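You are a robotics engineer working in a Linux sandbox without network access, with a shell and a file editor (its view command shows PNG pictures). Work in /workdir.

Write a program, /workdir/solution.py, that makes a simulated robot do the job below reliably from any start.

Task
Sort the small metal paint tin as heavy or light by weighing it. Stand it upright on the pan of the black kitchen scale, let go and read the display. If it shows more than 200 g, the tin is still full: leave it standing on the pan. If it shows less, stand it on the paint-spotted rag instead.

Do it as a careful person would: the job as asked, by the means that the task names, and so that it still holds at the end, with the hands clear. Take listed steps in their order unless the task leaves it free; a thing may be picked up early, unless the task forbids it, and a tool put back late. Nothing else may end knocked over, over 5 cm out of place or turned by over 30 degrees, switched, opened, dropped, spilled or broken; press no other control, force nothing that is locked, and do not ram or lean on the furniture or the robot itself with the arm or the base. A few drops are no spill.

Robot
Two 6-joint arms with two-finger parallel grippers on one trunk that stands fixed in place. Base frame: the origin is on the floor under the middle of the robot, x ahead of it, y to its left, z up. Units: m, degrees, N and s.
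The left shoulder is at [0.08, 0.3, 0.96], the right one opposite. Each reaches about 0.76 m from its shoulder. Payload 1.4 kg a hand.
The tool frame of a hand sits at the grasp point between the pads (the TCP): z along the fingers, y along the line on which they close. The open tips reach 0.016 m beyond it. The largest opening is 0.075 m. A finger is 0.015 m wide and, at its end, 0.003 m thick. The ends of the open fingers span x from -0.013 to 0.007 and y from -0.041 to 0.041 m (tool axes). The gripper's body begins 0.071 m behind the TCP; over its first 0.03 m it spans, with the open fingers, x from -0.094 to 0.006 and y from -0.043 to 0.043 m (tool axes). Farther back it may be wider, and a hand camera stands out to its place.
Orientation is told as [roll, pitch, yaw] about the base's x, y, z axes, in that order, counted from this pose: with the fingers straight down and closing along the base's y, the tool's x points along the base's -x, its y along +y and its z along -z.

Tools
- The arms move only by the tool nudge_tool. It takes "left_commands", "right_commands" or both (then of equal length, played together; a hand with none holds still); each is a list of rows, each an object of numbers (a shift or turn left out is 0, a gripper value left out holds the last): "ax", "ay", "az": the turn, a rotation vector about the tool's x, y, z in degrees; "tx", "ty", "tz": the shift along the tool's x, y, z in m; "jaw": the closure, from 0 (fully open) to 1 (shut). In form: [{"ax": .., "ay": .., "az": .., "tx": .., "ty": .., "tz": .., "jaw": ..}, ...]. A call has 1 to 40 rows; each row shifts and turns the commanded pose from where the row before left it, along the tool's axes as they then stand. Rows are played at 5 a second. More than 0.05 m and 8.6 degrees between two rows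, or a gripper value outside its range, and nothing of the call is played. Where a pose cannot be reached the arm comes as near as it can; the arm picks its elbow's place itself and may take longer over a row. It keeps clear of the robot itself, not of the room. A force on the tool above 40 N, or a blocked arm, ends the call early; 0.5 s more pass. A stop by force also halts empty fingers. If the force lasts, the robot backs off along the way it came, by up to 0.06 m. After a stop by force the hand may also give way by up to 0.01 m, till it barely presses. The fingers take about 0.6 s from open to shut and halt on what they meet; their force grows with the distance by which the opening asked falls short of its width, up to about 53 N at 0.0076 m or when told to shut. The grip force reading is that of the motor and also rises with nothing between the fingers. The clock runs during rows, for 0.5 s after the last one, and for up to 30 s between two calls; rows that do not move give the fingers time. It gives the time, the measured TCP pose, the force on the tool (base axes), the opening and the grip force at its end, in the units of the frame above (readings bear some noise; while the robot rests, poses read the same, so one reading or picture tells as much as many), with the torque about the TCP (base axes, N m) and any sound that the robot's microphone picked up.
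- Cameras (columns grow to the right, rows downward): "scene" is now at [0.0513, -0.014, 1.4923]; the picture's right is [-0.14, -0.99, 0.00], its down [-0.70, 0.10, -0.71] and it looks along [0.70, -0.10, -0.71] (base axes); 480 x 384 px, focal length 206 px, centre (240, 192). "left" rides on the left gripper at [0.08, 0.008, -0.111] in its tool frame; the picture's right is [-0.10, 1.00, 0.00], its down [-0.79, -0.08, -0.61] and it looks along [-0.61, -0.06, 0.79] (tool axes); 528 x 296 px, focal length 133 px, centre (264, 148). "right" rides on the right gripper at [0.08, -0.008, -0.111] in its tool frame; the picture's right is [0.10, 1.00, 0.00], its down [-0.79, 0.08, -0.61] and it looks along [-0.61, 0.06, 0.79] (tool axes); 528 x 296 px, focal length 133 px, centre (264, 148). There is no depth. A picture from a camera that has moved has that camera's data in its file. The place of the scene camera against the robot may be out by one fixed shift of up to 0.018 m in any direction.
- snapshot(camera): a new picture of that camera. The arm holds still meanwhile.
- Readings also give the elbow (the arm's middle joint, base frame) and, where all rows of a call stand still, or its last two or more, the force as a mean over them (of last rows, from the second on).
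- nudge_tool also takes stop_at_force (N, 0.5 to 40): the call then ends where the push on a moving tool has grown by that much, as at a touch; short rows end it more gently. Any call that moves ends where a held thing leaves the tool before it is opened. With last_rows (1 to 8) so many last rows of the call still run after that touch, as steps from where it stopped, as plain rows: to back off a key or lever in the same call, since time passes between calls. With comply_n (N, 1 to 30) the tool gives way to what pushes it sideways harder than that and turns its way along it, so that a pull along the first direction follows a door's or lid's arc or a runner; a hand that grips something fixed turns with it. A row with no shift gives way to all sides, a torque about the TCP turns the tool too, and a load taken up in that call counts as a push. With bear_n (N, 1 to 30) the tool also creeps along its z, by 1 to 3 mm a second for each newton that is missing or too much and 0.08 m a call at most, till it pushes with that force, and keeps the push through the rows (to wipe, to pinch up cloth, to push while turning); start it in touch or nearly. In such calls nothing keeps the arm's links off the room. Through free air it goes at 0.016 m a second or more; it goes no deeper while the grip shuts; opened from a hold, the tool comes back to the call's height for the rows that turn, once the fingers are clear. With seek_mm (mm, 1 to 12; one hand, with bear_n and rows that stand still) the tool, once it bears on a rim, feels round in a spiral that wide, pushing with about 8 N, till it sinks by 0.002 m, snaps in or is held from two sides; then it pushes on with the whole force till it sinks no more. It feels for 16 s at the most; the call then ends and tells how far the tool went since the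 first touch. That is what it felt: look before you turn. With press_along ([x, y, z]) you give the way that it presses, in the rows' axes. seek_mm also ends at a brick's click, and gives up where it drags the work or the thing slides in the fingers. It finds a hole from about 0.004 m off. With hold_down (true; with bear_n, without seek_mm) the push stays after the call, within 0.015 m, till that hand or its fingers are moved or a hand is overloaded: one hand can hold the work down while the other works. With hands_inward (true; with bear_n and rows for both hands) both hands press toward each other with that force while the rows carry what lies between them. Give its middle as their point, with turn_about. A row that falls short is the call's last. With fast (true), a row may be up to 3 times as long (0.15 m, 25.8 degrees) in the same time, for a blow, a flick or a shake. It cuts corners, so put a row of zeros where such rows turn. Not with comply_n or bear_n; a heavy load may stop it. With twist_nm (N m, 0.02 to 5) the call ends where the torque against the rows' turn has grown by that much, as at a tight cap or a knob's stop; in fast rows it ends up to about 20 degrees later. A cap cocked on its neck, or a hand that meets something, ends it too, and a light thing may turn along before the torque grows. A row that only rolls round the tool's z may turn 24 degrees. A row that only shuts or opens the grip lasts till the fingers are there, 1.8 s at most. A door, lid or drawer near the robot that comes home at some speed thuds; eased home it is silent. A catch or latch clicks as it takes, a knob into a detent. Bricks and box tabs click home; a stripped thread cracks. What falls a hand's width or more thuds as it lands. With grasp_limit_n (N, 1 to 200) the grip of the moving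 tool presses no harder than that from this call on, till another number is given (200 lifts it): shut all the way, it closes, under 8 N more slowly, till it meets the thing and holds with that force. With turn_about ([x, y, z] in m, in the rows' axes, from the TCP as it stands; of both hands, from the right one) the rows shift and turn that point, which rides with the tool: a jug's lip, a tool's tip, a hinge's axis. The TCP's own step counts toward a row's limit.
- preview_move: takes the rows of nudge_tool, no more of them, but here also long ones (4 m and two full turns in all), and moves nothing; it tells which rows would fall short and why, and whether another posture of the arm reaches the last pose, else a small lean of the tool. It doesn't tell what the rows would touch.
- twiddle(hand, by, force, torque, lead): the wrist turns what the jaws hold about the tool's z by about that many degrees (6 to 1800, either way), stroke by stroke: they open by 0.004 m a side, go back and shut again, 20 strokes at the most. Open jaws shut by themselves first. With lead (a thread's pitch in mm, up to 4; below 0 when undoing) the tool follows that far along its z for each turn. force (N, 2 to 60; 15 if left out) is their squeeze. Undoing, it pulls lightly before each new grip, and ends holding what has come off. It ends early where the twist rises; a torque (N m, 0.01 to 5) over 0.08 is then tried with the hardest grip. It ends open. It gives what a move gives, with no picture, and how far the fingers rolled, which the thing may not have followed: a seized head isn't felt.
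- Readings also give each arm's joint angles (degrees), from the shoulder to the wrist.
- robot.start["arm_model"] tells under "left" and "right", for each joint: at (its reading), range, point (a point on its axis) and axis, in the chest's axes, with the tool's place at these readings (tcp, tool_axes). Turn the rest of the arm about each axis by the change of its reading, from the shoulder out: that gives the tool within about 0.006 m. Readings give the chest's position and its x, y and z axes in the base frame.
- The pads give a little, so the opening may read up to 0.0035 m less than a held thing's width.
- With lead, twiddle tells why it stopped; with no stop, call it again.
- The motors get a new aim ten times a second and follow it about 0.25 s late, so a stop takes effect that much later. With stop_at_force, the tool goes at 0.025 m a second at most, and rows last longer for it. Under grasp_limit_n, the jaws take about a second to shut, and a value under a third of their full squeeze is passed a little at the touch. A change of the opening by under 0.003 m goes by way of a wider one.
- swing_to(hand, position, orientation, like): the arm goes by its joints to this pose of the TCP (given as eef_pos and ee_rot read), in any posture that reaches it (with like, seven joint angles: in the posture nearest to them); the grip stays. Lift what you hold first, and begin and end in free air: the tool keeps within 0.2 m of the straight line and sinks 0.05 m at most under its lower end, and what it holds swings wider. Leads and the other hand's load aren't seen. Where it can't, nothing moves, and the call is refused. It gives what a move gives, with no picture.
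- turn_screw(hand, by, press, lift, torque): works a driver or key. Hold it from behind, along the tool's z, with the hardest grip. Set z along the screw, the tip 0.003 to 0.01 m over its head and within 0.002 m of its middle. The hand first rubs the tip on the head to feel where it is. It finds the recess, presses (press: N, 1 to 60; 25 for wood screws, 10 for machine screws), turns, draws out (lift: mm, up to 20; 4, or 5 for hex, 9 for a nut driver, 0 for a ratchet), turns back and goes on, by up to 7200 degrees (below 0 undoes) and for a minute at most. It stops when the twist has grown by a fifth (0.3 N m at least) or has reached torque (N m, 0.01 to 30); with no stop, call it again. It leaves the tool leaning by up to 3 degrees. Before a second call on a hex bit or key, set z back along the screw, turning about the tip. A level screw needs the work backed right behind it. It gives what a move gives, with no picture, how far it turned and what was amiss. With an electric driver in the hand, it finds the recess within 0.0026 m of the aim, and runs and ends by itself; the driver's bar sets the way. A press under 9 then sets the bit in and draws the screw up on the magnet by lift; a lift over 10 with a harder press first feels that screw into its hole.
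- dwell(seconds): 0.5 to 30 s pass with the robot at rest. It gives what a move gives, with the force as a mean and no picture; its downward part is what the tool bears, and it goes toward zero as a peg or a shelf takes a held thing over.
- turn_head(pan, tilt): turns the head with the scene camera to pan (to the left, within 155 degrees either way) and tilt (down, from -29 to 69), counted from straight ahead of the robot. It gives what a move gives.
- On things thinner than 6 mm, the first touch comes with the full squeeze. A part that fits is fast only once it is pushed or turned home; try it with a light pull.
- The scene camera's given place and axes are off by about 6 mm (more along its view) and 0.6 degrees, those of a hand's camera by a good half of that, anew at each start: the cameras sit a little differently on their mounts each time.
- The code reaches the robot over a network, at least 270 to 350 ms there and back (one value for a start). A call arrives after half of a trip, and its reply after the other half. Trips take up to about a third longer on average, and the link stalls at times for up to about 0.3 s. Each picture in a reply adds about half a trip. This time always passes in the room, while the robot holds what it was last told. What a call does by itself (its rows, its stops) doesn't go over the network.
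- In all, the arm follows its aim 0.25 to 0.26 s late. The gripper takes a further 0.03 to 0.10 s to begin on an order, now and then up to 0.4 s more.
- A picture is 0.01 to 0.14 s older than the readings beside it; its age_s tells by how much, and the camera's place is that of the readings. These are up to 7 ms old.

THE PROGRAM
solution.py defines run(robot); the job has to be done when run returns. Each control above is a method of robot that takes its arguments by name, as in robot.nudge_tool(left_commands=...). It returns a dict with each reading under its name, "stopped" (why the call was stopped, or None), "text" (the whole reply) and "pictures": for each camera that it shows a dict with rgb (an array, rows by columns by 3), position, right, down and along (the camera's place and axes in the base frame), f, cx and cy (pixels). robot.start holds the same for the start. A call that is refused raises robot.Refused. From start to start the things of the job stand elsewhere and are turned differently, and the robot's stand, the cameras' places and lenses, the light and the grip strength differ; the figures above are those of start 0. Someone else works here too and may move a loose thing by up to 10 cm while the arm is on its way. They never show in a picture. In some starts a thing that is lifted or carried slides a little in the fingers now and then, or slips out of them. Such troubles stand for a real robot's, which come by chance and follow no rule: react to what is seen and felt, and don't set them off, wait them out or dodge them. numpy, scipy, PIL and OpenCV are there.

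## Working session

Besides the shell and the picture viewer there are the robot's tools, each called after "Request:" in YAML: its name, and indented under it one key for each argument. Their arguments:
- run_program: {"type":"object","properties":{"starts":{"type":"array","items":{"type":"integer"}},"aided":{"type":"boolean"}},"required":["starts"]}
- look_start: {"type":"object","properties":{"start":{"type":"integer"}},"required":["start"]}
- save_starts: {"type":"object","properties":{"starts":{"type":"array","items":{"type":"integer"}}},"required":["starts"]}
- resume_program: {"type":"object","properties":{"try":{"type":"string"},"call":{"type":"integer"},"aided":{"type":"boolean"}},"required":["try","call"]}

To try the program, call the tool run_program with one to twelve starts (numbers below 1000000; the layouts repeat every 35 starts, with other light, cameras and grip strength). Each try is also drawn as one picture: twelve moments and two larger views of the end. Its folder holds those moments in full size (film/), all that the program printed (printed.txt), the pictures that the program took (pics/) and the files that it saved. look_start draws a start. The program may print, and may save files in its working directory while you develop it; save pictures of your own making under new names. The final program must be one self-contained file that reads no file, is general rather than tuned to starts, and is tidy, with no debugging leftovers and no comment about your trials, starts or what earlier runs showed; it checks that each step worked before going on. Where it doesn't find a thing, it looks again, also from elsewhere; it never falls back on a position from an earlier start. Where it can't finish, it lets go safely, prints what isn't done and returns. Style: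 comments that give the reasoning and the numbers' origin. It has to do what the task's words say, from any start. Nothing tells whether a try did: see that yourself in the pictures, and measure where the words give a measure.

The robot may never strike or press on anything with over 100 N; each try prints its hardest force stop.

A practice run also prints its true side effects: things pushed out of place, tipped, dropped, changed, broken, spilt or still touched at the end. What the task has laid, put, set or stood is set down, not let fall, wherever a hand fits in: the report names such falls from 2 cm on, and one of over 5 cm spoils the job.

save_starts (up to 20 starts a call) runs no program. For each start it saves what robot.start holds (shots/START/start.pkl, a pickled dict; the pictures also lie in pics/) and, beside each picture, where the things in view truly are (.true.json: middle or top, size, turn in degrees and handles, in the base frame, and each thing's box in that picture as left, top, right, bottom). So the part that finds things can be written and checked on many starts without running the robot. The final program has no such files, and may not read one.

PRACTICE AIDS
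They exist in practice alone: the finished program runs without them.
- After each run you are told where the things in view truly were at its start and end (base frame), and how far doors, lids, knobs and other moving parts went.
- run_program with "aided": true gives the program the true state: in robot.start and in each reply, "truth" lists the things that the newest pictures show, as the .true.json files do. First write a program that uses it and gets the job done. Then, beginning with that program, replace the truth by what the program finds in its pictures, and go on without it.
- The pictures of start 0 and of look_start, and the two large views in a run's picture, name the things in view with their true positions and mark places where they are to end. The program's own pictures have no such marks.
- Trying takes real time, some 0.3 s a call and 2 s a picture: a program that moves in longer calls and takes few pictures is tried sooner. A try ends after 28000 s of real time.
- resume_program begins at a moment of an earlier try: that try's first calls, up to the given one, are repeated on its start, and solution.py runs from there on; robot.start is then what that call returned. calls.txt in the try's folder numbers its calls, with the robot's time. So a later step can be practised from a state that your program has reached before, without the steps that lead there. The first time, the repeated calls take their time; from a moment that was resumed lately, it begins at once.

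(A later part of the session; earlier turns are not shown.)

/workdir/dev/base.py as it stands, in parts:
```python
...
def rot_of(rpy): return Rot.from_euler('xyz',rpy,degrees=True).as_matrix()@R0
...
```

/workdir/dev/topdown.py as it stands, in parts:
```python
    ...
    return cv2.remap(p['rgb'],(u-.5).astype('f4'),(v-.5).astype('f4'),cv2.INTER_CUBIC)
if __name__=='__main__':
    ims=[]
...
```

```bash
cd /workdir; ls runs/005_start0 runs/005_start0/pics runs/005_start0/film; head -c 2500 runs/005_start0/printed.txt; cat runs/005_start0/calls.txt | head -20
cat > dev/mont.py <<'E'
import sys,glob,cv2,numpy as np,os
def mont(files,out,cols=3,scale=1.2):
    ims=[]
    for f in files:
        im=cv2.imread(f); im=cv2.resize(im,None,fx=scale,fy=scale,interpolation=cv2.INTER_CUBIC)
        cv2.putText(im,os.path.basename(f),(5,20),0,0.6,(0,255,255),2); ims.append(im)
    h=max(i.shape[0] for i in ims); w=max(i.shape[1] for i in ims)
    ims=[cv2.copyMakeBorder(i,0,h-i.shape[0],0,w-i.shape[1],0) for i in ims]
    while len(ims)%cols: ims.append(np.zeros_like(ims[0]))
    cv2.imwrite(out,np.vstack([np.hstack(ims[i:i+cols]) for i in range(0,len(ims),cols)]))
if __name__=='__main__':
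    mont(sys.argv[4:],sys.argv[1],int(sys.argv[2]),float(sys.argv[3]))
E
python3 dev/mont.py view/a.png 3 1.25 $(ls runs/005_start0/pics/*.png | grep -v 000_)
```

```text
runs/005_start0:
calls.txt
film
film.png
log.pkl
pics
printed.txt
solution.py

runs/005_start0/film:
00_0s.png
01_6s.png
02_6s.png
03_12s.png
04_18s.png
05_19s.png
06_19s.png
07_25s.png
08_32s.png
09_37s.png
10_37s.png
11_38s.png

runs/005_start0/pics:
000_left.json
000_left.png
000_right.json
000_right.png
000_scene.json
000_scene.png
003_left.json
003_left.png
006_left.json
006_left.png
008_left.json
008_left.png
010_left.json
010_left.png
020_left.json
020_left.png
021_scene.json
021_scene.png
026_left.json
026_left.png
028_left.json
028_left.png
033_right.json
033_right.png
035_right.json
035_right.png
<class 'list'> [{'name': 'small enamel tin', 'centre': [0.535, 0.139, 0.905], 'size': [0.072, 0.072, 0.071], 'yaw': -119.0, 'tilt': 0, 'foot_top_z': [0.87, 0.941]}, {'name': 'kitchen scale pan', 'top': [0.584, -0.09, 0.888], 'size': [0.146, 0.14], 'yaw': -90.0}, {'name': 'paint palette', 'centre': [0.546, 0.25, 0.
up t 1.9 cmd [0.37 0.3  1.05] err mm [  7.    1.2 -34.6] rot [-0.   0.4 -0.1] F [0.4, 0.1, -0.9] w 0.0751 0.1 None []
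clock: 1.9
left_eef_pos: [0.377, 0.3012, 1.0154]
left_ee_rot: [-0.4, -0.2, 0.0]
left_wrist_force: [0.4, 0.1, -0.9]
left_wrist_torque: [0.03, -0.09, 0.02]
left_grip_width: 0.0751
left_gripper_force: 0.1
left_joint angles: [-0.4, 20.5, 0.0, 72.1, 87.1, 89.6, -0.3]
left_elbow: [0.1726, 0.3, 1.2089]
left hand out of reach, approached as far as the arm can: row 6 (row 6: joint 4 at its end (1 is at the shoulder); short by 0.029 m and 0.0 degrees)
right_eef_pos: [0.3976, -0.2992, 0.8846]
right_ee_rot: [-0.4, -0.1, 0.5]
right_wrist_force: [-0.9, 0.3, 0.8]
right_wrist_torque: [0.02, -0.01, -0.03]
right_grip_width: 0.075
right_gripper_force: 0.0
right_joint angles: [0.3, 26.8, 0.0, 93.3, 59.8, 90.4, -0.2]
right_elbow: [0.2005, -0.2993, 1.1949]
left joints allow a turn about the tool's z of: [120.0, -120.0]
chest position: [0.0001, -0.0001, 0.96]
chest axes: [[1.0, 0.0, 0.0], [0.0, 1.0, 0.0], [0.0, 0.0, 1.0]]
head pan, tilt: [-8.2, 44.9]
above t 4.3 cmd [0.4403 0.1711 1.035 ] err mm [  5.2   2.  -29.4] rot [ 0.   0.5 -0.4] F [6.5, -1.5, 1.7] w 0.0751 0.0 None []
taken
pre t 6.5 cmd [0.4403 0.1711 0.925 ] err mm [  6.3   0.8 -24.3] rot [ 0.1 -0.7 -0.3] F [0.5, 0.4, 2.9] w 0.0751 0.2 None []
still t 8.0 cmd [0.4403 0.1711 0.925 ] err mm [  6.2   0.8 -24.4] rot [ 0.1 -0.6 -0.3] F [0.4, 0.5, 1.7] w 0.0751 0.1 None []
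pre2 t 9.8 cmd [0.4687 0.1615 0.925 ] err mm [-15.3   9.2 -30.1] rot [-0.6  3.7 -0.8] F [-17.2, 5.3, 10.3] w 0.0746 0.1 None []
side t 11.3 cmd [0.4693 0.1634 0.925 ] err mm [-15.5   9.  -30.1] rot [-0.8  3.7 -0.9] F [-15.5, 3.7, 10.6] w 0.0746 0.1 None []
side t 12.3 cmd [0.47   0.1653 0.925 ] err mm [-16.    7.4 -30.2] rot [-0.8  3.9 -0.9] F [-16.5, 2.9, 10.8] w 0.0746 0.1 None []
side t 13.4 cmd [0.4706 0.1672 0.925 ] err mm [-16.5   6.1 -30.1] rot [-0.7  3.9 -0.9] F [-16.6, 1.0, 10.3] w 0.0745 0.1 None []
side back t 14.4 cmd [0.47   0.1653 0.925 ] err mm [-16.    7.7 -30. ] rot [-0.7  4.  -0.9] F [-13.9, 2.8, 10.0] w 0.0745 0.0 None []
side back t 15.4 cmd [0.4693 0.1634 0.925 ] err mm [-15.6   8.9 -29.9] rot [-0.7  4.  -0.9] 1 1.9 s nudge_tool
2 4.3 s nudge_tool
3 4.7 s snapshot
4 6.5 s nudge_tool
5 6.8 s snapshot
6 8.0 s nudge_tool
7 8.3 s snapshot
8 9.8 s nudge_tool
9 10.1 s snapshot
10 11.3 s nudge_tool
11 12.3 s nudge_tool
12 13.4 s nudge_tool
13 14.4 s nudge_tool
14 15.4 s nudge_tool
15 16.5 s nudge_tool
16 17.7 s nudge_tool
17 18.1 s snapshot
18 18.6 s snapshot
19 20.2 s nudge_tool
20 21.8 s nudge_tool
```

View /workdir/runs/005_start0/film.png

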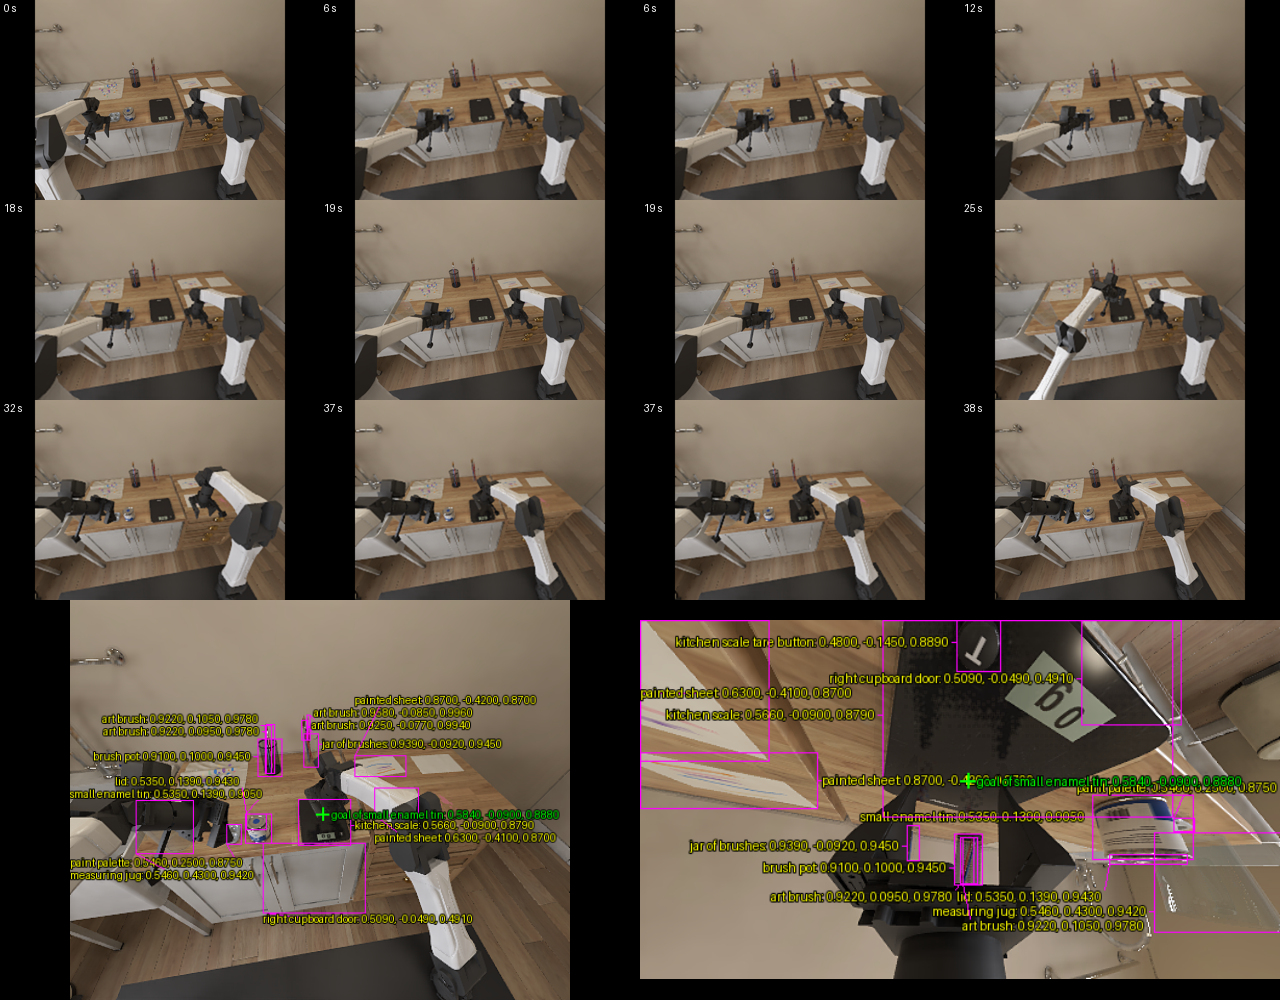

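View /workdir/view/a.png

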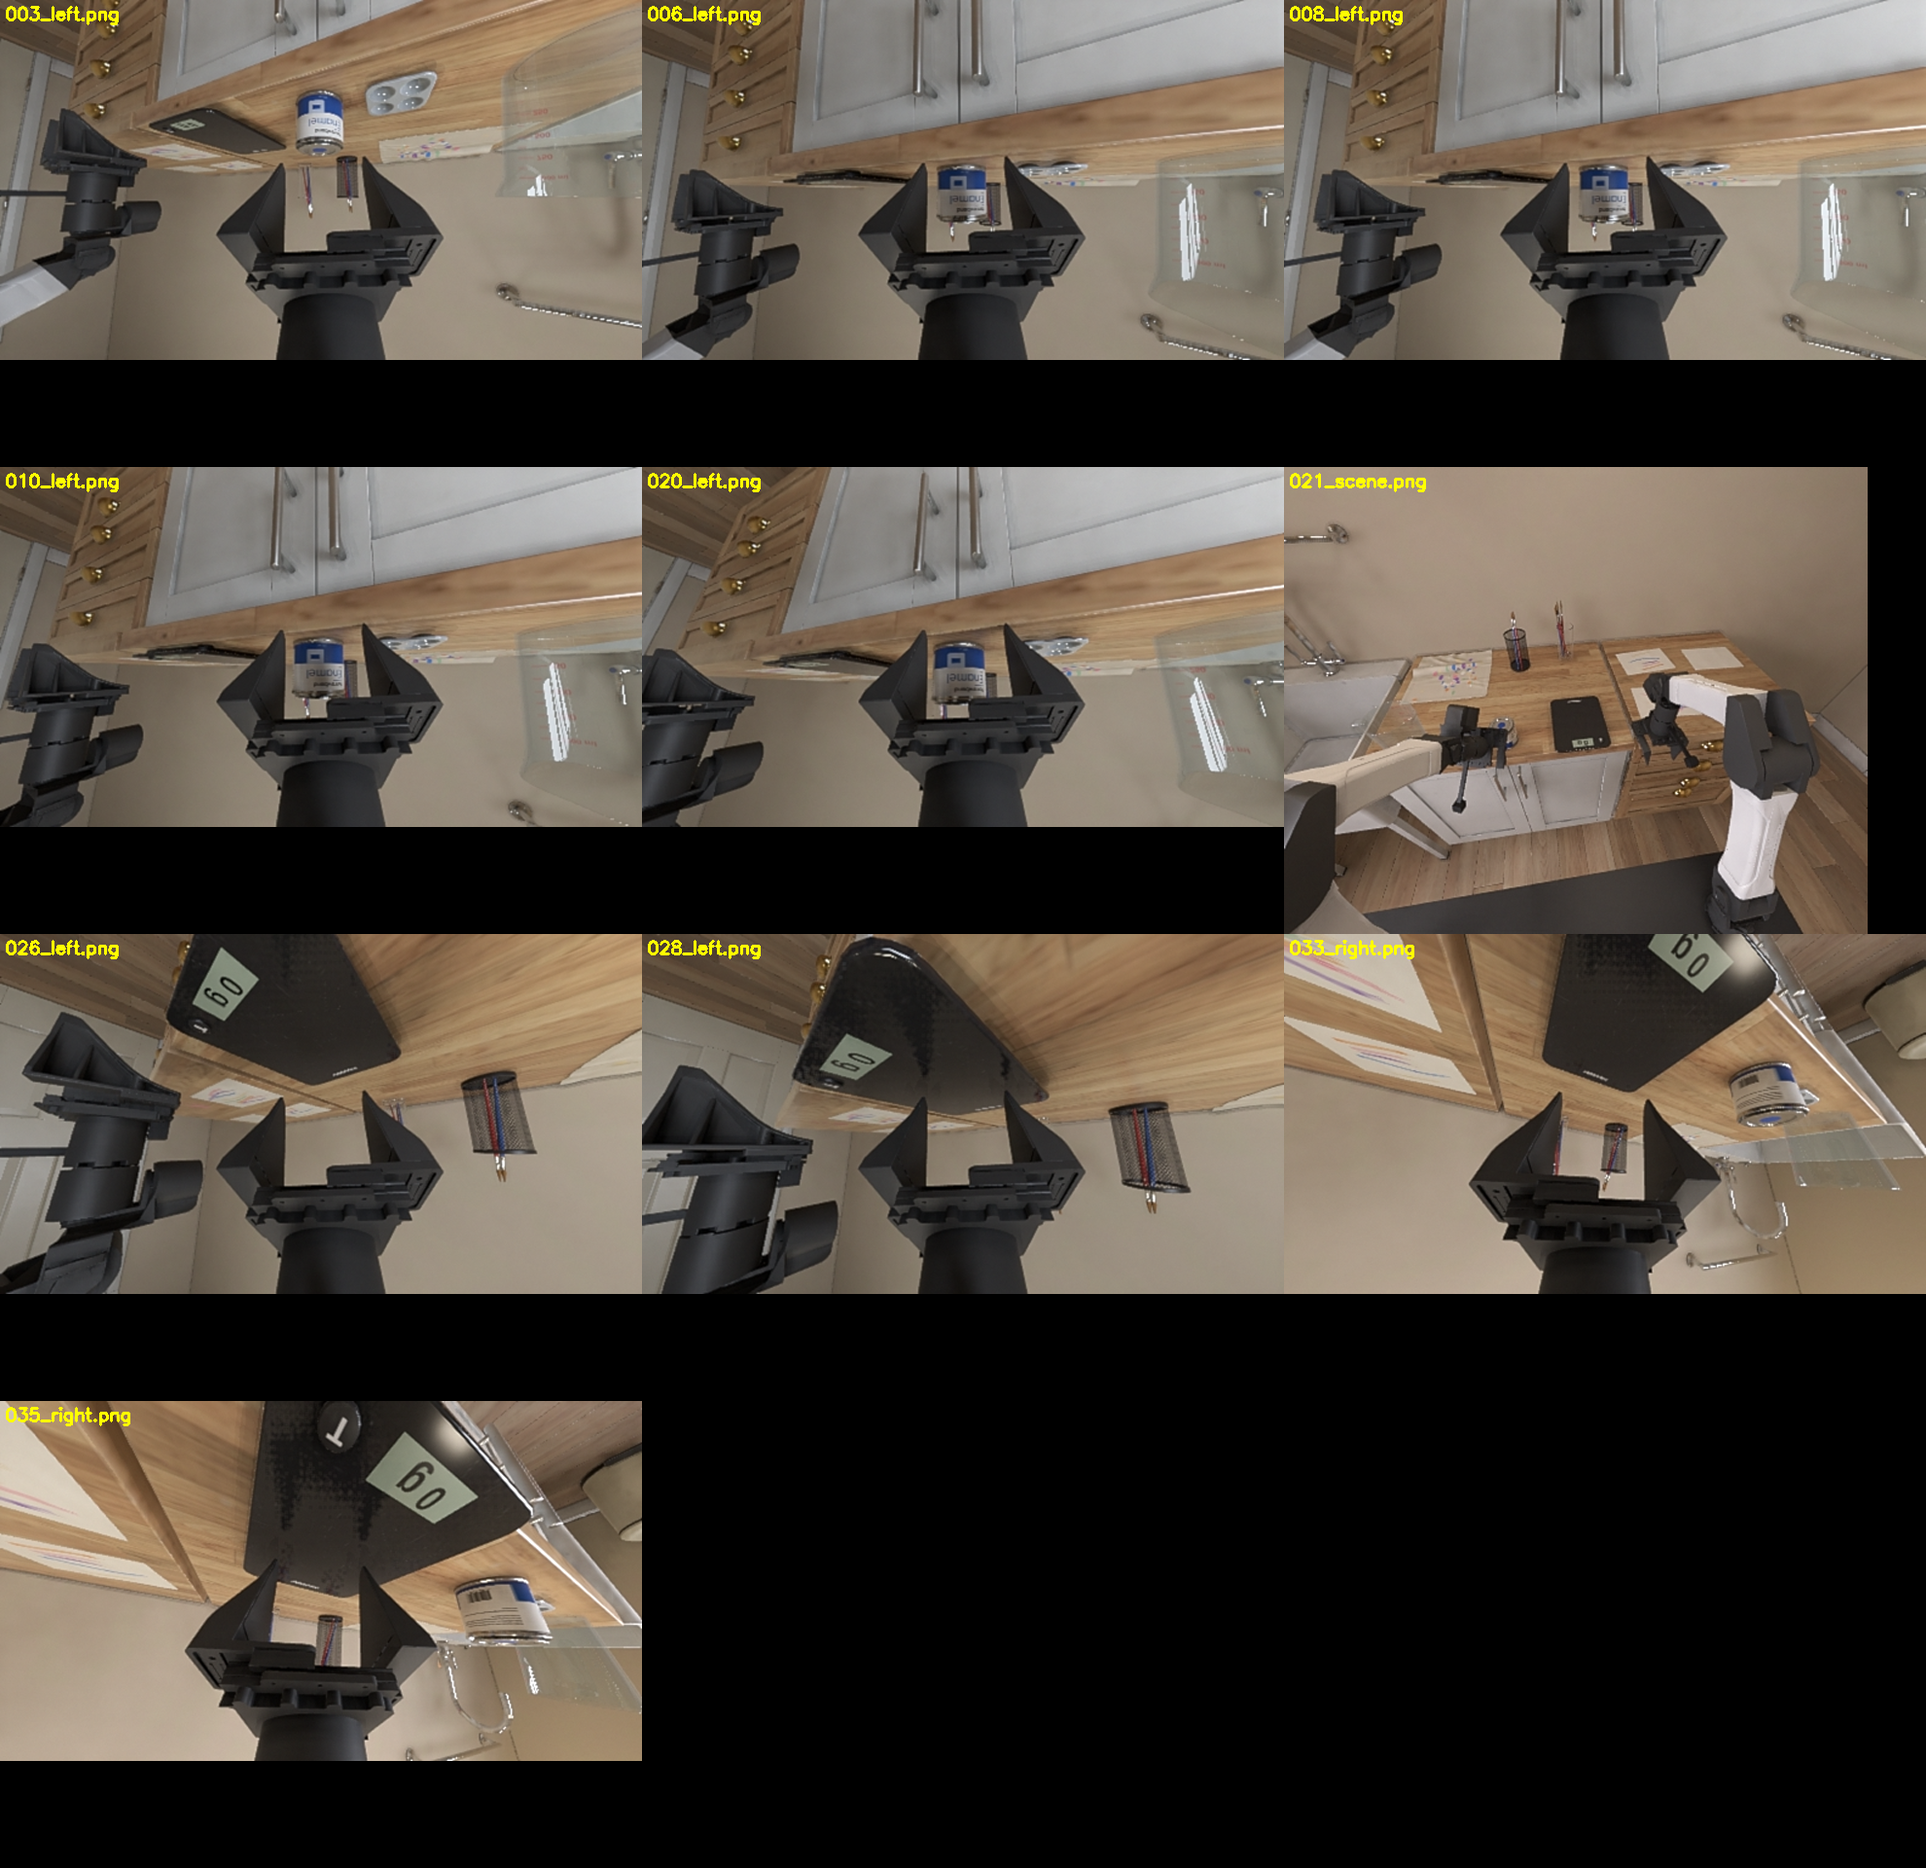

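```bash
cd /workdir; python3 - <<'E'
import cv2,numpy as np
P='runs/005_start0/pics/'
def crop(f,x,y,w,h,k):
    im=cv2.imread(P+f)[y:y+h,x:x+w]
    return cv2.resize(cv2.rotate(im,cv2.ROTATE_180),None,fx=k,fy=k,interpolation=cv2.INTER_CUBIC)
a=[crop('003_left.png',215,60,100,100,6),crop('020_left.png',215,115,100,100,6),crop('035_right.png',365,120,100,100,6)]
b=[crop('033_right.png',350,85,100,100,6),crop('021_scene.png',155,195,50,50,12)[::-1,::-1],crop('035_right.png',295,15,100,100,6)]
cv2.imwrite('view/a.png',np.vstack([np.hstack(a),np.hstack(b)]))
E
python3 -c "
import PIL; print(PIL.__version__)
from PIL import ImageFont,features
print(features.check('freetype2'), ImageFont.load_default(40).getname())"; fc-list | head; pip list 2>/dev/null
```

```text
12.3.0
True ('Aileron', 'Regular')bash: fc-list: command not found
```

View /workdir/view/a.png

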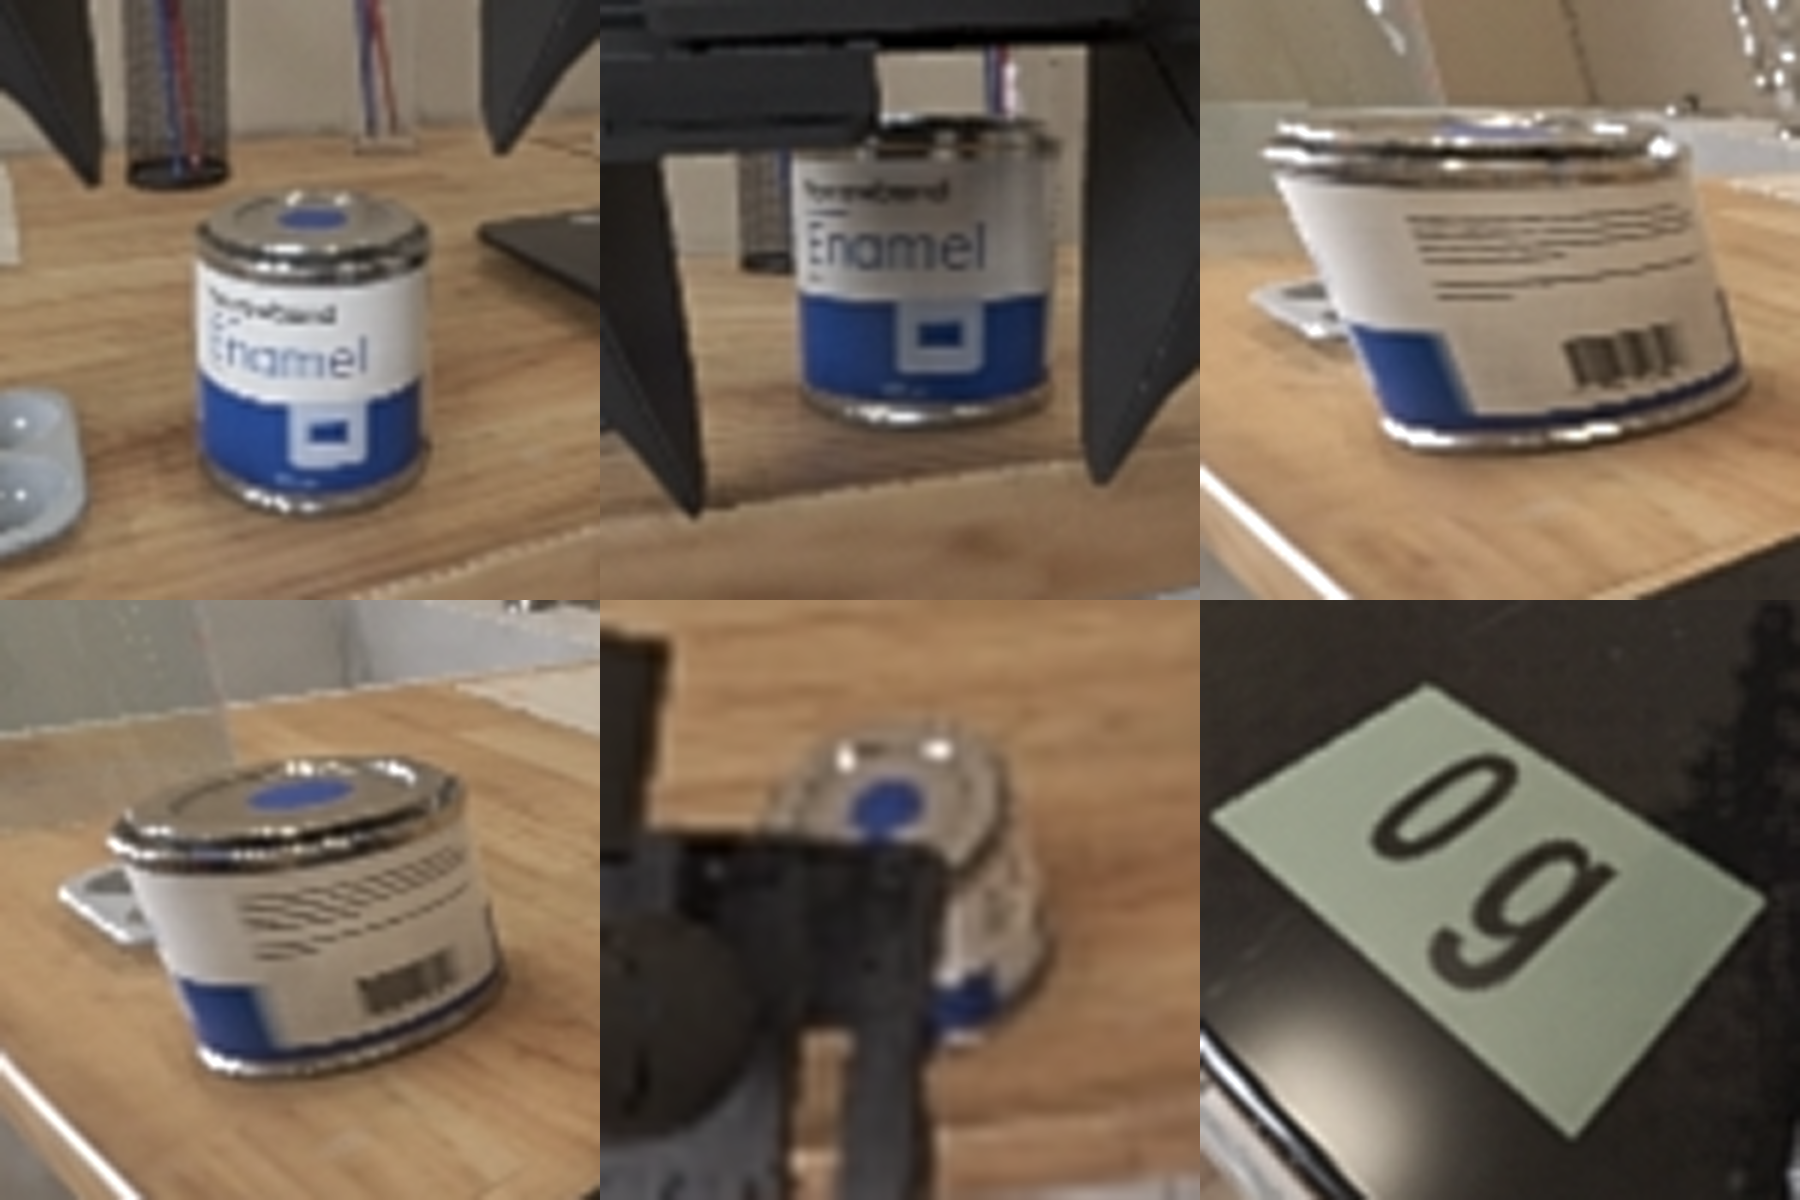

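```bash
cd /workdir; cat > dev/ov.py <<'E'
import pickle,sys,numpy as np,cv2
def proj(p,X):
    d=np.asarray(X)-p['position']; w=d@p['along']
    return np.stack([p['cx']+p['f']*(d@p['right'])/w,p['cy']+p['f']*(d@p['down'])/w],-1)
def poly(im,uv,k,col,closed=True):
    cv2.polylines(im,[np.round((uv*k-0.5)*16).astype(np.int32)],closed,col,1,cv2.LINE_AA,4)
def circle(c,r,z,n=60):
    a=np.linspace(0,2*np.pi,n); return np.stack([c[0]+r*np.cos(a),c[1]+r*np.sin(a),np.full(n,z)],-1)
if __name__=='__main__':
    sys.path.insert(0,'dev'); from base import rot_of
    L=pickle.load(open(sys.argv[1],'rb')); ims=[]; k=2
    T={t['name']:t for t in L[0][1]['truth']}
    for tag,r in L:
        if r.get('left_eef_pos') is not None: last=r
        for c,p in r.get('pictures',{}).items():
            if c=='scene': continue
            if tag!='start': print(tag,c,list(r.keys()),[t for t in r['truth'] if 'tin' in t['name']])
            im=cv2.resize(p['rgb'][:,:,::-1],None,fx=k,fy=k,interpolation=cv2.INTER_CUBIC)
            t=T['small enamel tin']['centre']
            for z in (0.87,0.945): poly(im,proj(p,circle(t,0.036,z)),k,(0,255,0))
            s=np.array(T['kitchen scale']['centre'])
            poly(im,proj(p,s+np.array([[.11,.085,.009],[.11,-.085,.009],[-.11,-.085,.009],[-.11,.085,.009]])),k,(0,255,0))
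            P=np.array(last[c+'_eef_pos']); R=rot_of(last[c+'_ee_rot'])
            print('  cam in tool',(R.T@(p['position']-P)).round(4),(R.T@np.array([p['right'],p['down'],p['along']]).T).T.round(3).tolist())
            for y in (-1,1): poly(im,proj(p,P+np.array([[0.007,y*.038,.016],[-.013,y*.038,.016],[-.013,y*.041,.016],[.007,y*.041,.016]])@R.T),k,(0,0,255))
            ims.append(im)
    ims=[ims[i] for i in (0,1,2,3,7,8,9,10)]
    cv2.imwrite('view/a.png',np.vstack([np.hstack(ims[i:i+2]) for i in range(0,8,2)]))
E
python3 dev/ov.py runs/005_start0/log.pkl
```

```text
  cam in tool [ 0.0799 -0.0084 -0.1105] [[0.097, 0.995, -0.001], [-0.787, 0.076, -0.612], [-0.609, 0.06, 0.791]]
  cam in tool [ 0.0818  0.0083 -0.1105] [[-0.097, 0.995, -0.0], [-0.787, -0.077, -0.612], [-0.609, -0.059, 0.791]]
snap left ['stopped', 'text', 'taken', 'truth', 'pictures'] [{'name': 'small enamel tin', 'centre': [0.535, 0.139, 0.905], 'size': [0.072, 0.072, 0.071], 'yaw': -119.0, 'tilt': 0, 'foot_top_z': [0.87, 0.941]}]
  cam in tool [ 0.0819  0.0081 -0.1118] [[-0.098, 0.995, 0.001], [-0.786, -0.077, -0.613], [-0.61, -0.061, 0.79]]
snap left ['stopped', 'text', 'taken', 'truth', 'pictures'] [{'name': 'small enamel tin', 'centre': [0.535, 0.139, 0.905], 'size': [0.072, 0.072, 0.071], 'yaw': -119.0, 'tilt': 0, 'foot_top_z': [0.87, 0.941]}]
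  cam in tool [ 0.0816  0.0078 -0.1119] [[-0.097, 0.995, -0.0], [-0.788, -0.077, -0.611], [-0.608, -0.059, 0.792]]
snap left ['stopped', 'text', 'taken', 'truth', 'pictures'] [{'name': 'small enamel tin', 'centre': [0.535, 0.139, 0.905], 'size': [0.072, 0.072, 0.071], 'yaw': -119.0, 'tilt': 0, 'foot_top_z': [0.87, 0.941]}]
  cam in tool [ 0.0817  0.0078 -0.1119] [[-0.098, 0.995, -0.0], [-0.787, -0.077, -0.612], [-0.609, -0.06, 0.791]]
snap left ['stopped', 'text', 'taken', 'truth', 'pictures'] [{'name': 'small enamel tin', 'centre': [0.535, 0.139, 0.905], 'size': [0.072, 0.072, 0.071], 'yaw': -119.0, 'tilt': 0, 'foot_top_z': [0.87, 0.941]}]
  cam in tool [ 0.0816  0.0077 -0.1118] [[-0.098, 0.995, -0.001], [-0.788, -0.078, -0.611], [-0.608, -0.059, 0.791]]
snap left ['stopped', 'text', 'taken', 'truth', 'pictures'] [{'name': 'small enamel tin', 'centre': [0.535, 0.139, 0.905], 'size': [0.072, 0.072, 0.071], 'yaw': -119.0, 'tilt': 0, 'foot_top_z': [0.87, 0.941]}]
  cam in tool [ 0.0818  0.0081 -0.1117] [[-0.098, 0.995, 0.001], [-0.788, -0.077, -0.611], [-0.608, -0.06, 0.791]]
snap left ['stopped', 'text', 'taken', 'truth', 'pictures'] [{'name': 'small enamel tin', 'centre': [0.535, 0.139, 0.905], 'size': [0.072, 0.072, 0.071], 'yaw': -119.0, 'tilt': 0, 'foot_top_z': [0.87, 0.941]}]
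  cam in tool [ 0.089   0.0071 -0.1098] [[-0.097, 0.995, 0.002], [-0.808, -0.078, -0.584], [-0.582, -0.058, 0.812]]
snap left ['stopped', 'text', 'taken', 'truth', 'pictures'] [{'name': 'small enamel tin', 'centre': [0.535, 0.139, 0.905], 'size': [0.072, 0.072, 0.071], 'yaw': -119.0, 'tilt': 0, 'foot_top_z': [0.87, 0.941]}]
  cam in tool [ 0.083   0.0072 -0.1111] [[-0.097, 0.995, 0.0], [-0.79, -0.077, -0.609], [-0.606, -0.06, 0.793]]
snap right ['stopped', 'text', 'taken', 'truth', 'pictures'] [{'name': 'small enamel tin', 'centre': [0.535, 0.139, 0.905], 'size': [0.072, 0.072, 0.071], 'yaw': -119.0, 'tilt': 0, 'foot_top_z': [0.87, 0.941]}]
  cam in tool [ 0.0801 -0.0083 -0.1109] [[0.097, 0.995, -0.001], [-0.787, 0.076, -0.613], [-0.61, 0.06, 0.79]]
snap right ['stopped', 'text', 'taken', 'truth', 'pictures'] [{'name': 'small enamel tin', 'centre': [0.535, 0.139, 0.905], 'size': [0.072, 0.072, 0.071], 'yaw': -119.0, 'tilt': 0, 'foot_top_z': [0.87, 0.941]}]
  cam in tool [ 0.0811 -0.0085 -0.1102] [[0.097, 0.995, -0.001], [-0.789, 0.076, -0.61], [-0.607, 0.06, 0.793]]
```

View /workdir/view/a.png

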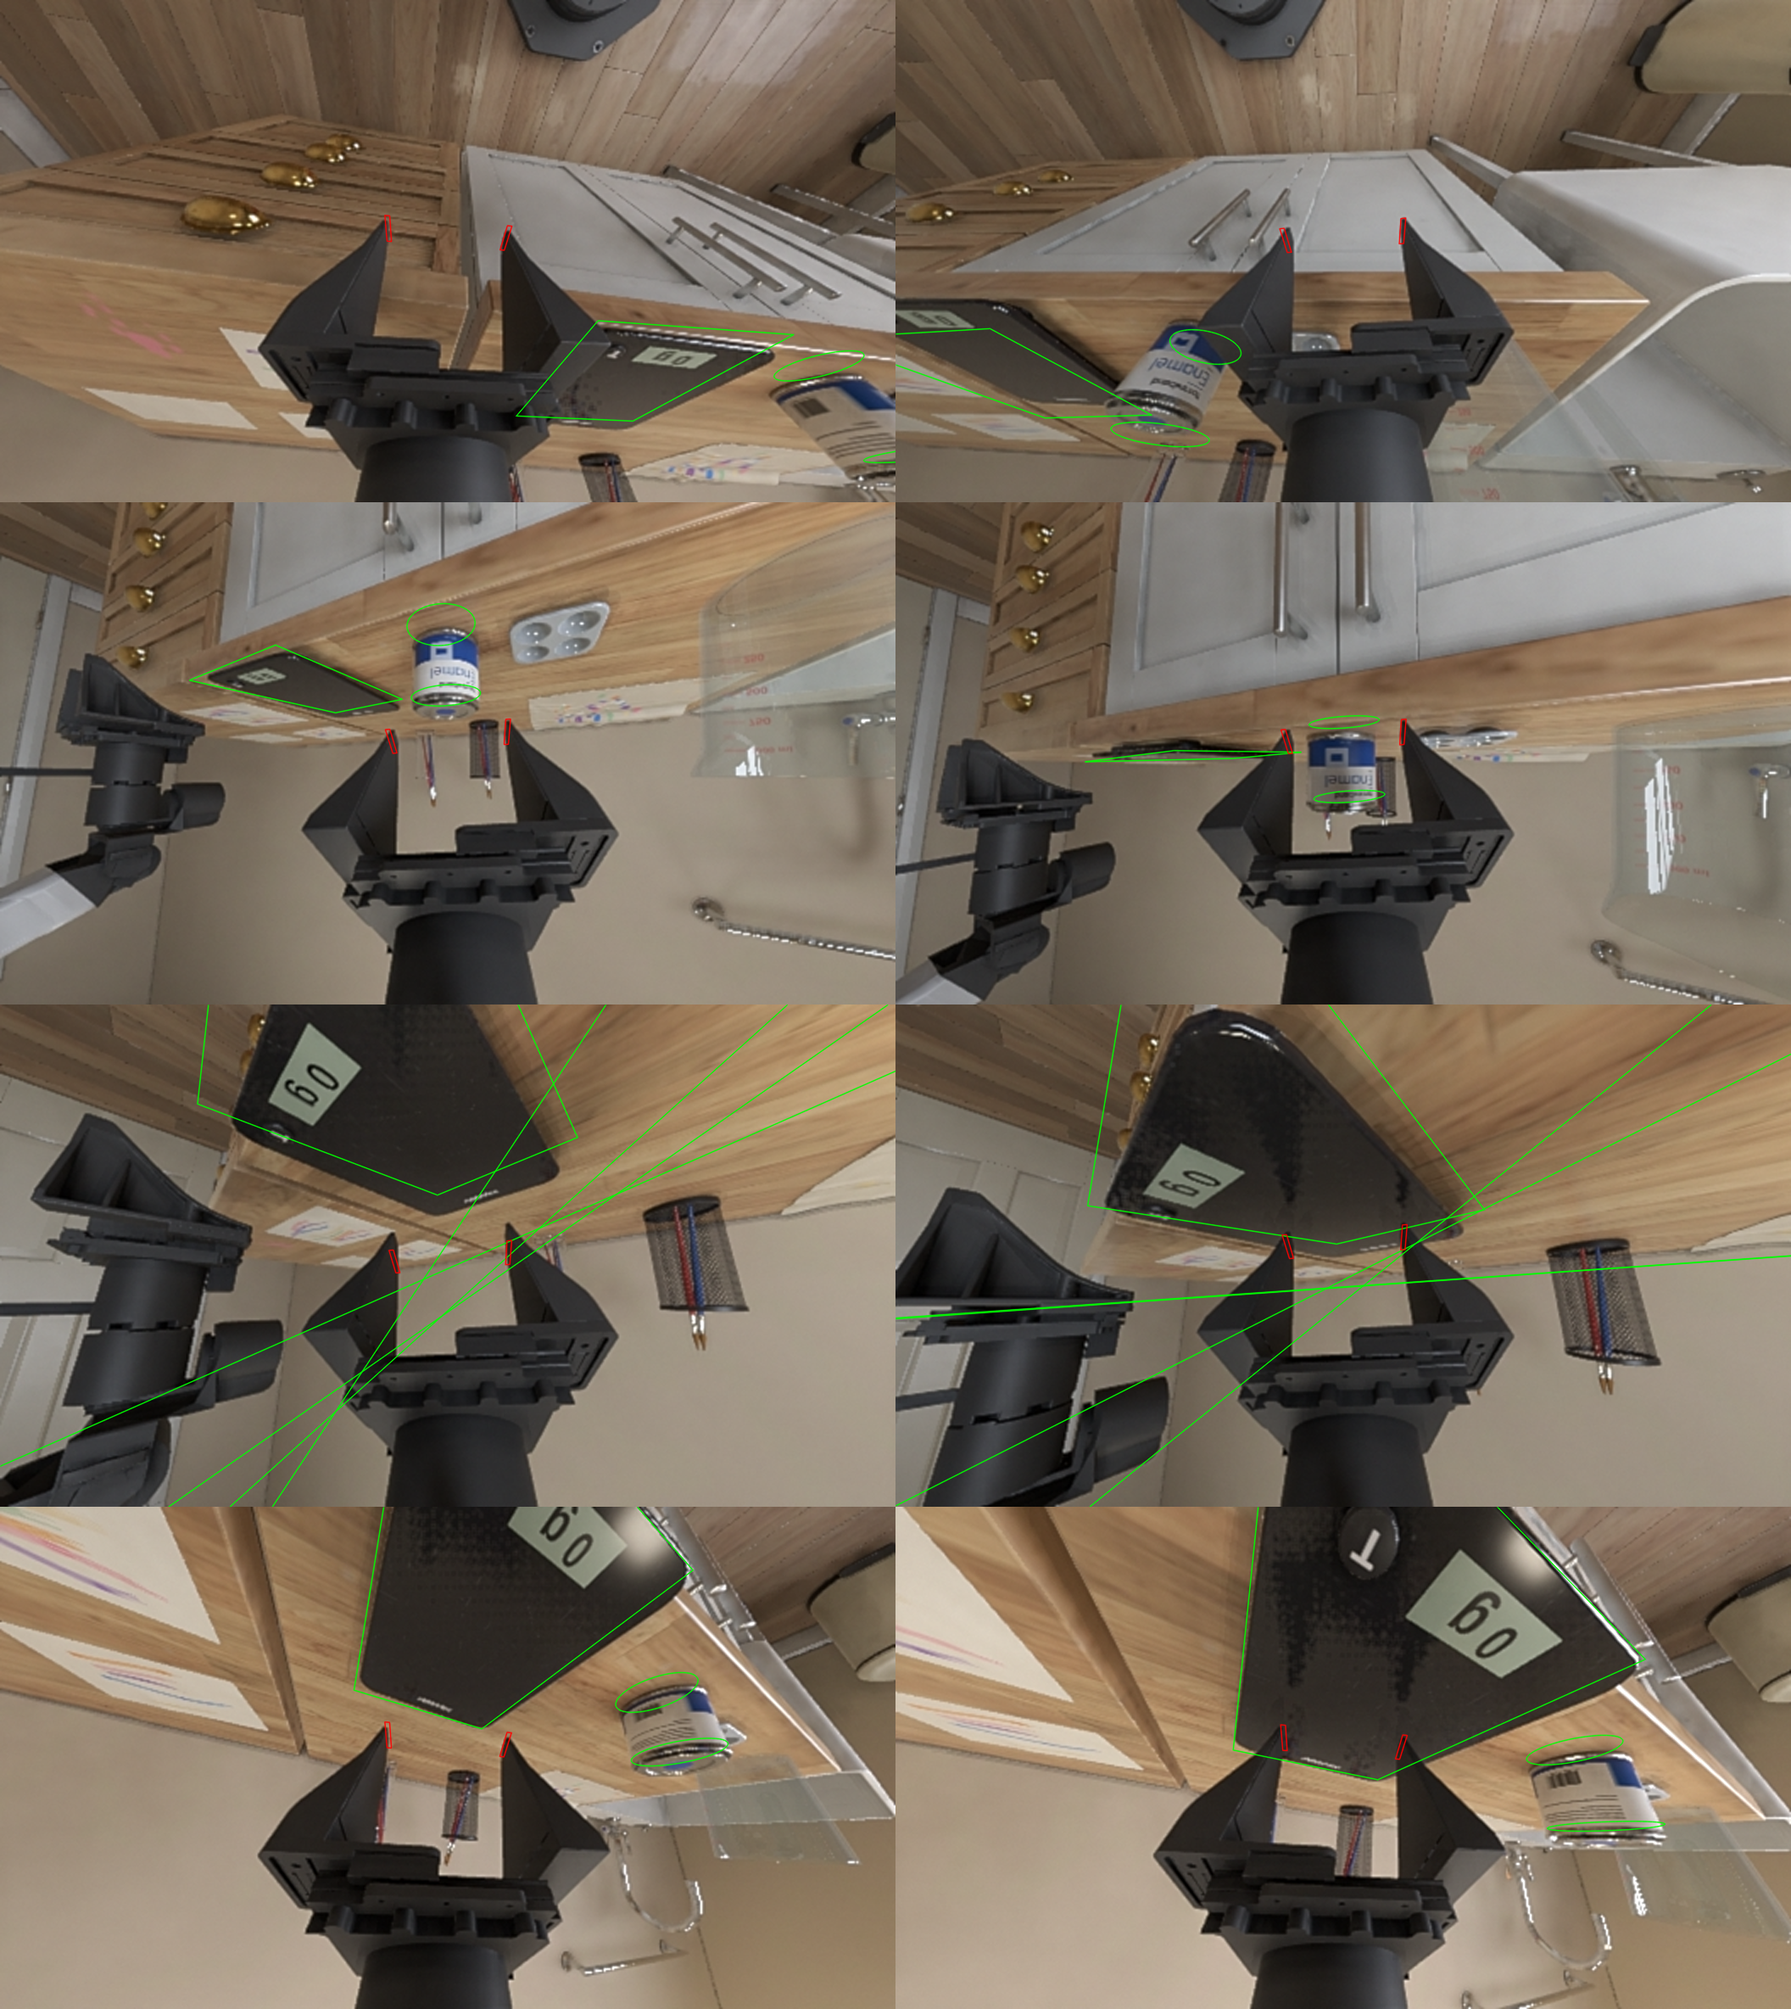

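```bash
cd /workdir; cat > dev/base.py <<'E'
import numpy as np, cv2, pickle
from scipy.spatial.transform import Rotation as Rot
R0=np.diag([-1.,1.,-1.])
def rot_of(rpy): return Rot.from_euler('xyz',rpy,degrees=True).as_matrix()@R0
LOG=[]
def log(tag,r):
    LOG.append((tag,r))
def dump():
    pickle.dump(LOG,open('log.pkl','wb'))
class Arm:
    def __init__(s,robot,side):
        s.robot=robot; s.side=side; s.r=robot.start
        s.axis=np.array([0.06,0.3 if side=='left' else -0.3])
    @property
    def p(s): return np.array(s.r[s.side+'_eef_pos'])
    @property
    def R(s): return rot_of(s.r[s.side+'_ee_rot'])
    def rows(s,p,R,step=0.03,turn=7.5):
        Q=s.R
        rv=Rot.from_matrix(Q.T@R).as_rotvec()
        n=int(max(1,np.ceil(np.linalg.norm(p-s.p)/step),np.ceil(np.degrees(np.linalg.norm(rv))/turn)))
        out=[]; dp=(p-s.p)/n
        for i in range(n):
            t=Q.T@dp; a=np.degrees(rv/n)
            out.append(dict(tx=float(t[0]),ty=float(t[1]),tz=float(t[2]),ax=float(a[0]),ay=float(a[1]),az=float(a[2])))
            Q=Q@Rot.from_rotvec(rv/n).as_matrix()
        return out
    def go(s,p,R=None,step=0.03,tag='',**kw):
        p=np.array(p,float); R=s.R if R is None else R
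        s.play(s.rows(p,R,step)+[{}],tag,**kw)
        print('     err mm',((s.p-p)*1000).round(1),'rot',np.degrees(Rot.from_matrix(R.T@s.R).as_rotvec()).round(1))
        return s.r
    def play(s,rows,tag='',**kw):
        s.r=s.robot.nudge_tool(**{s.side+'_commands':rows},**kw)
        print(tag,'t',s.r['clock'],'p',s.p,s.r[s.side+'_ee_rot'],'F',s.r[s.side+'_wrist_force'],'w',s.r[s.side+'_grip_width'],s.r[s.side+'_gripper_force'],s.r[s.side+'_joint angles'],s.r['stopped'],[l for l in s.r['text'].split('\n') if 'reach' in l or 'sound' in l or 'heard' in l])
        log(tag,s.r)
        return s.r
    def snap(s,cam=None,tag='snap'):
        r=s.robot.snapshot(camera=cam or s.side); log(tag,r); return r
    def facing(s,xy,tilt):
        d=np.array(xy[:2])-s.axis
        return rot_of([0,-tilt,np.degrees(np.arctan2(d[1],d[0]))])
    def out(s,xy):
        d=np.append(np.array(xy[:2])-s.axis,0); return d/np.linalg.norm(d)
    def ready(s): return np.array([0.35,s.axis[1],1.03]),rot_of([0,-45,0])
def truth(r,name):
    return [x for x in r['truth'] if x['name']==name][0]
E
cat > dev/e2.py <<'E'
def run(robot):
    log('start',robot.start)
    A={k:Arm(robot,k) for k in ('left','right')}
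    for a in A.values(): a.go(*a.ready(),tag='ready')
    log('head',robot.turn_head(pan=5,tilt=45))
    r=A['left'].snap('scene')
    pan=np.array(truth(r,'kitchen scale pan')['top'])
    for a in A.values():
        tin=np.array(truth(r,'small enamel tin')['centre'])
        rr=np.linalg.norm(tin[:2]-a.axis)
        if rr>0.715: continue
        tilt=50 if rr<0.66 else 57
        R=a.facing(tin,tilt); d=a.out(tin); g=np.array([tin[0],tin[1],0.93])
        a.go(g-0.13*d+[0,0,0.10],R,tag='above'); r=a.snap(tag='above')
        t2=np.array(truth(r,'small enamel tin')['centre'])
        if np.linalg.norm(t2-tin)>0.005:
            print('MOVED',tin,t2); tin=t2
            R=a.facing(tin,tilt); d=a.out(tin); g=np.array([tin[0],tin[1],0.93])
            a.go(g-0.13*d+[0,0,0.10],R,tag='above'); r=a.snap(tag='above')
        a.go(g-0.10*d+[0,0,0.03],R,tag='mid'); a.snap(tag='mid')
        a.go(g-0.06*d,R,tag='near'); a.snap(tag='near')
        a.go(g-0.10*d+[0,0,0.02],R,tag='back')
        a.go(g-0.13*d+[0,0,0.10],R,tag='back')
        if np.linalg.norm(pan[:2]-a.axis)<0.72:
            d=a.out(pan); R=a.facing(pan,tilt)
            a.go(pan-0.12*d+[0,0,0.14],R,tag='scale'); a.snap(tag='scale')
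            a.go(pan-0.04*d+[0,0,0.13],R,tag='scale2'); a.snap(tag='scale2')
            a.go(pan-0.15*d+[0,0,0.14],R,tag='back')
        a.go(*a.ready(),tag='ready')
    dump()
E
cat dev/base.py dev/e2.py > solution.py
```

```text
(no output)
```

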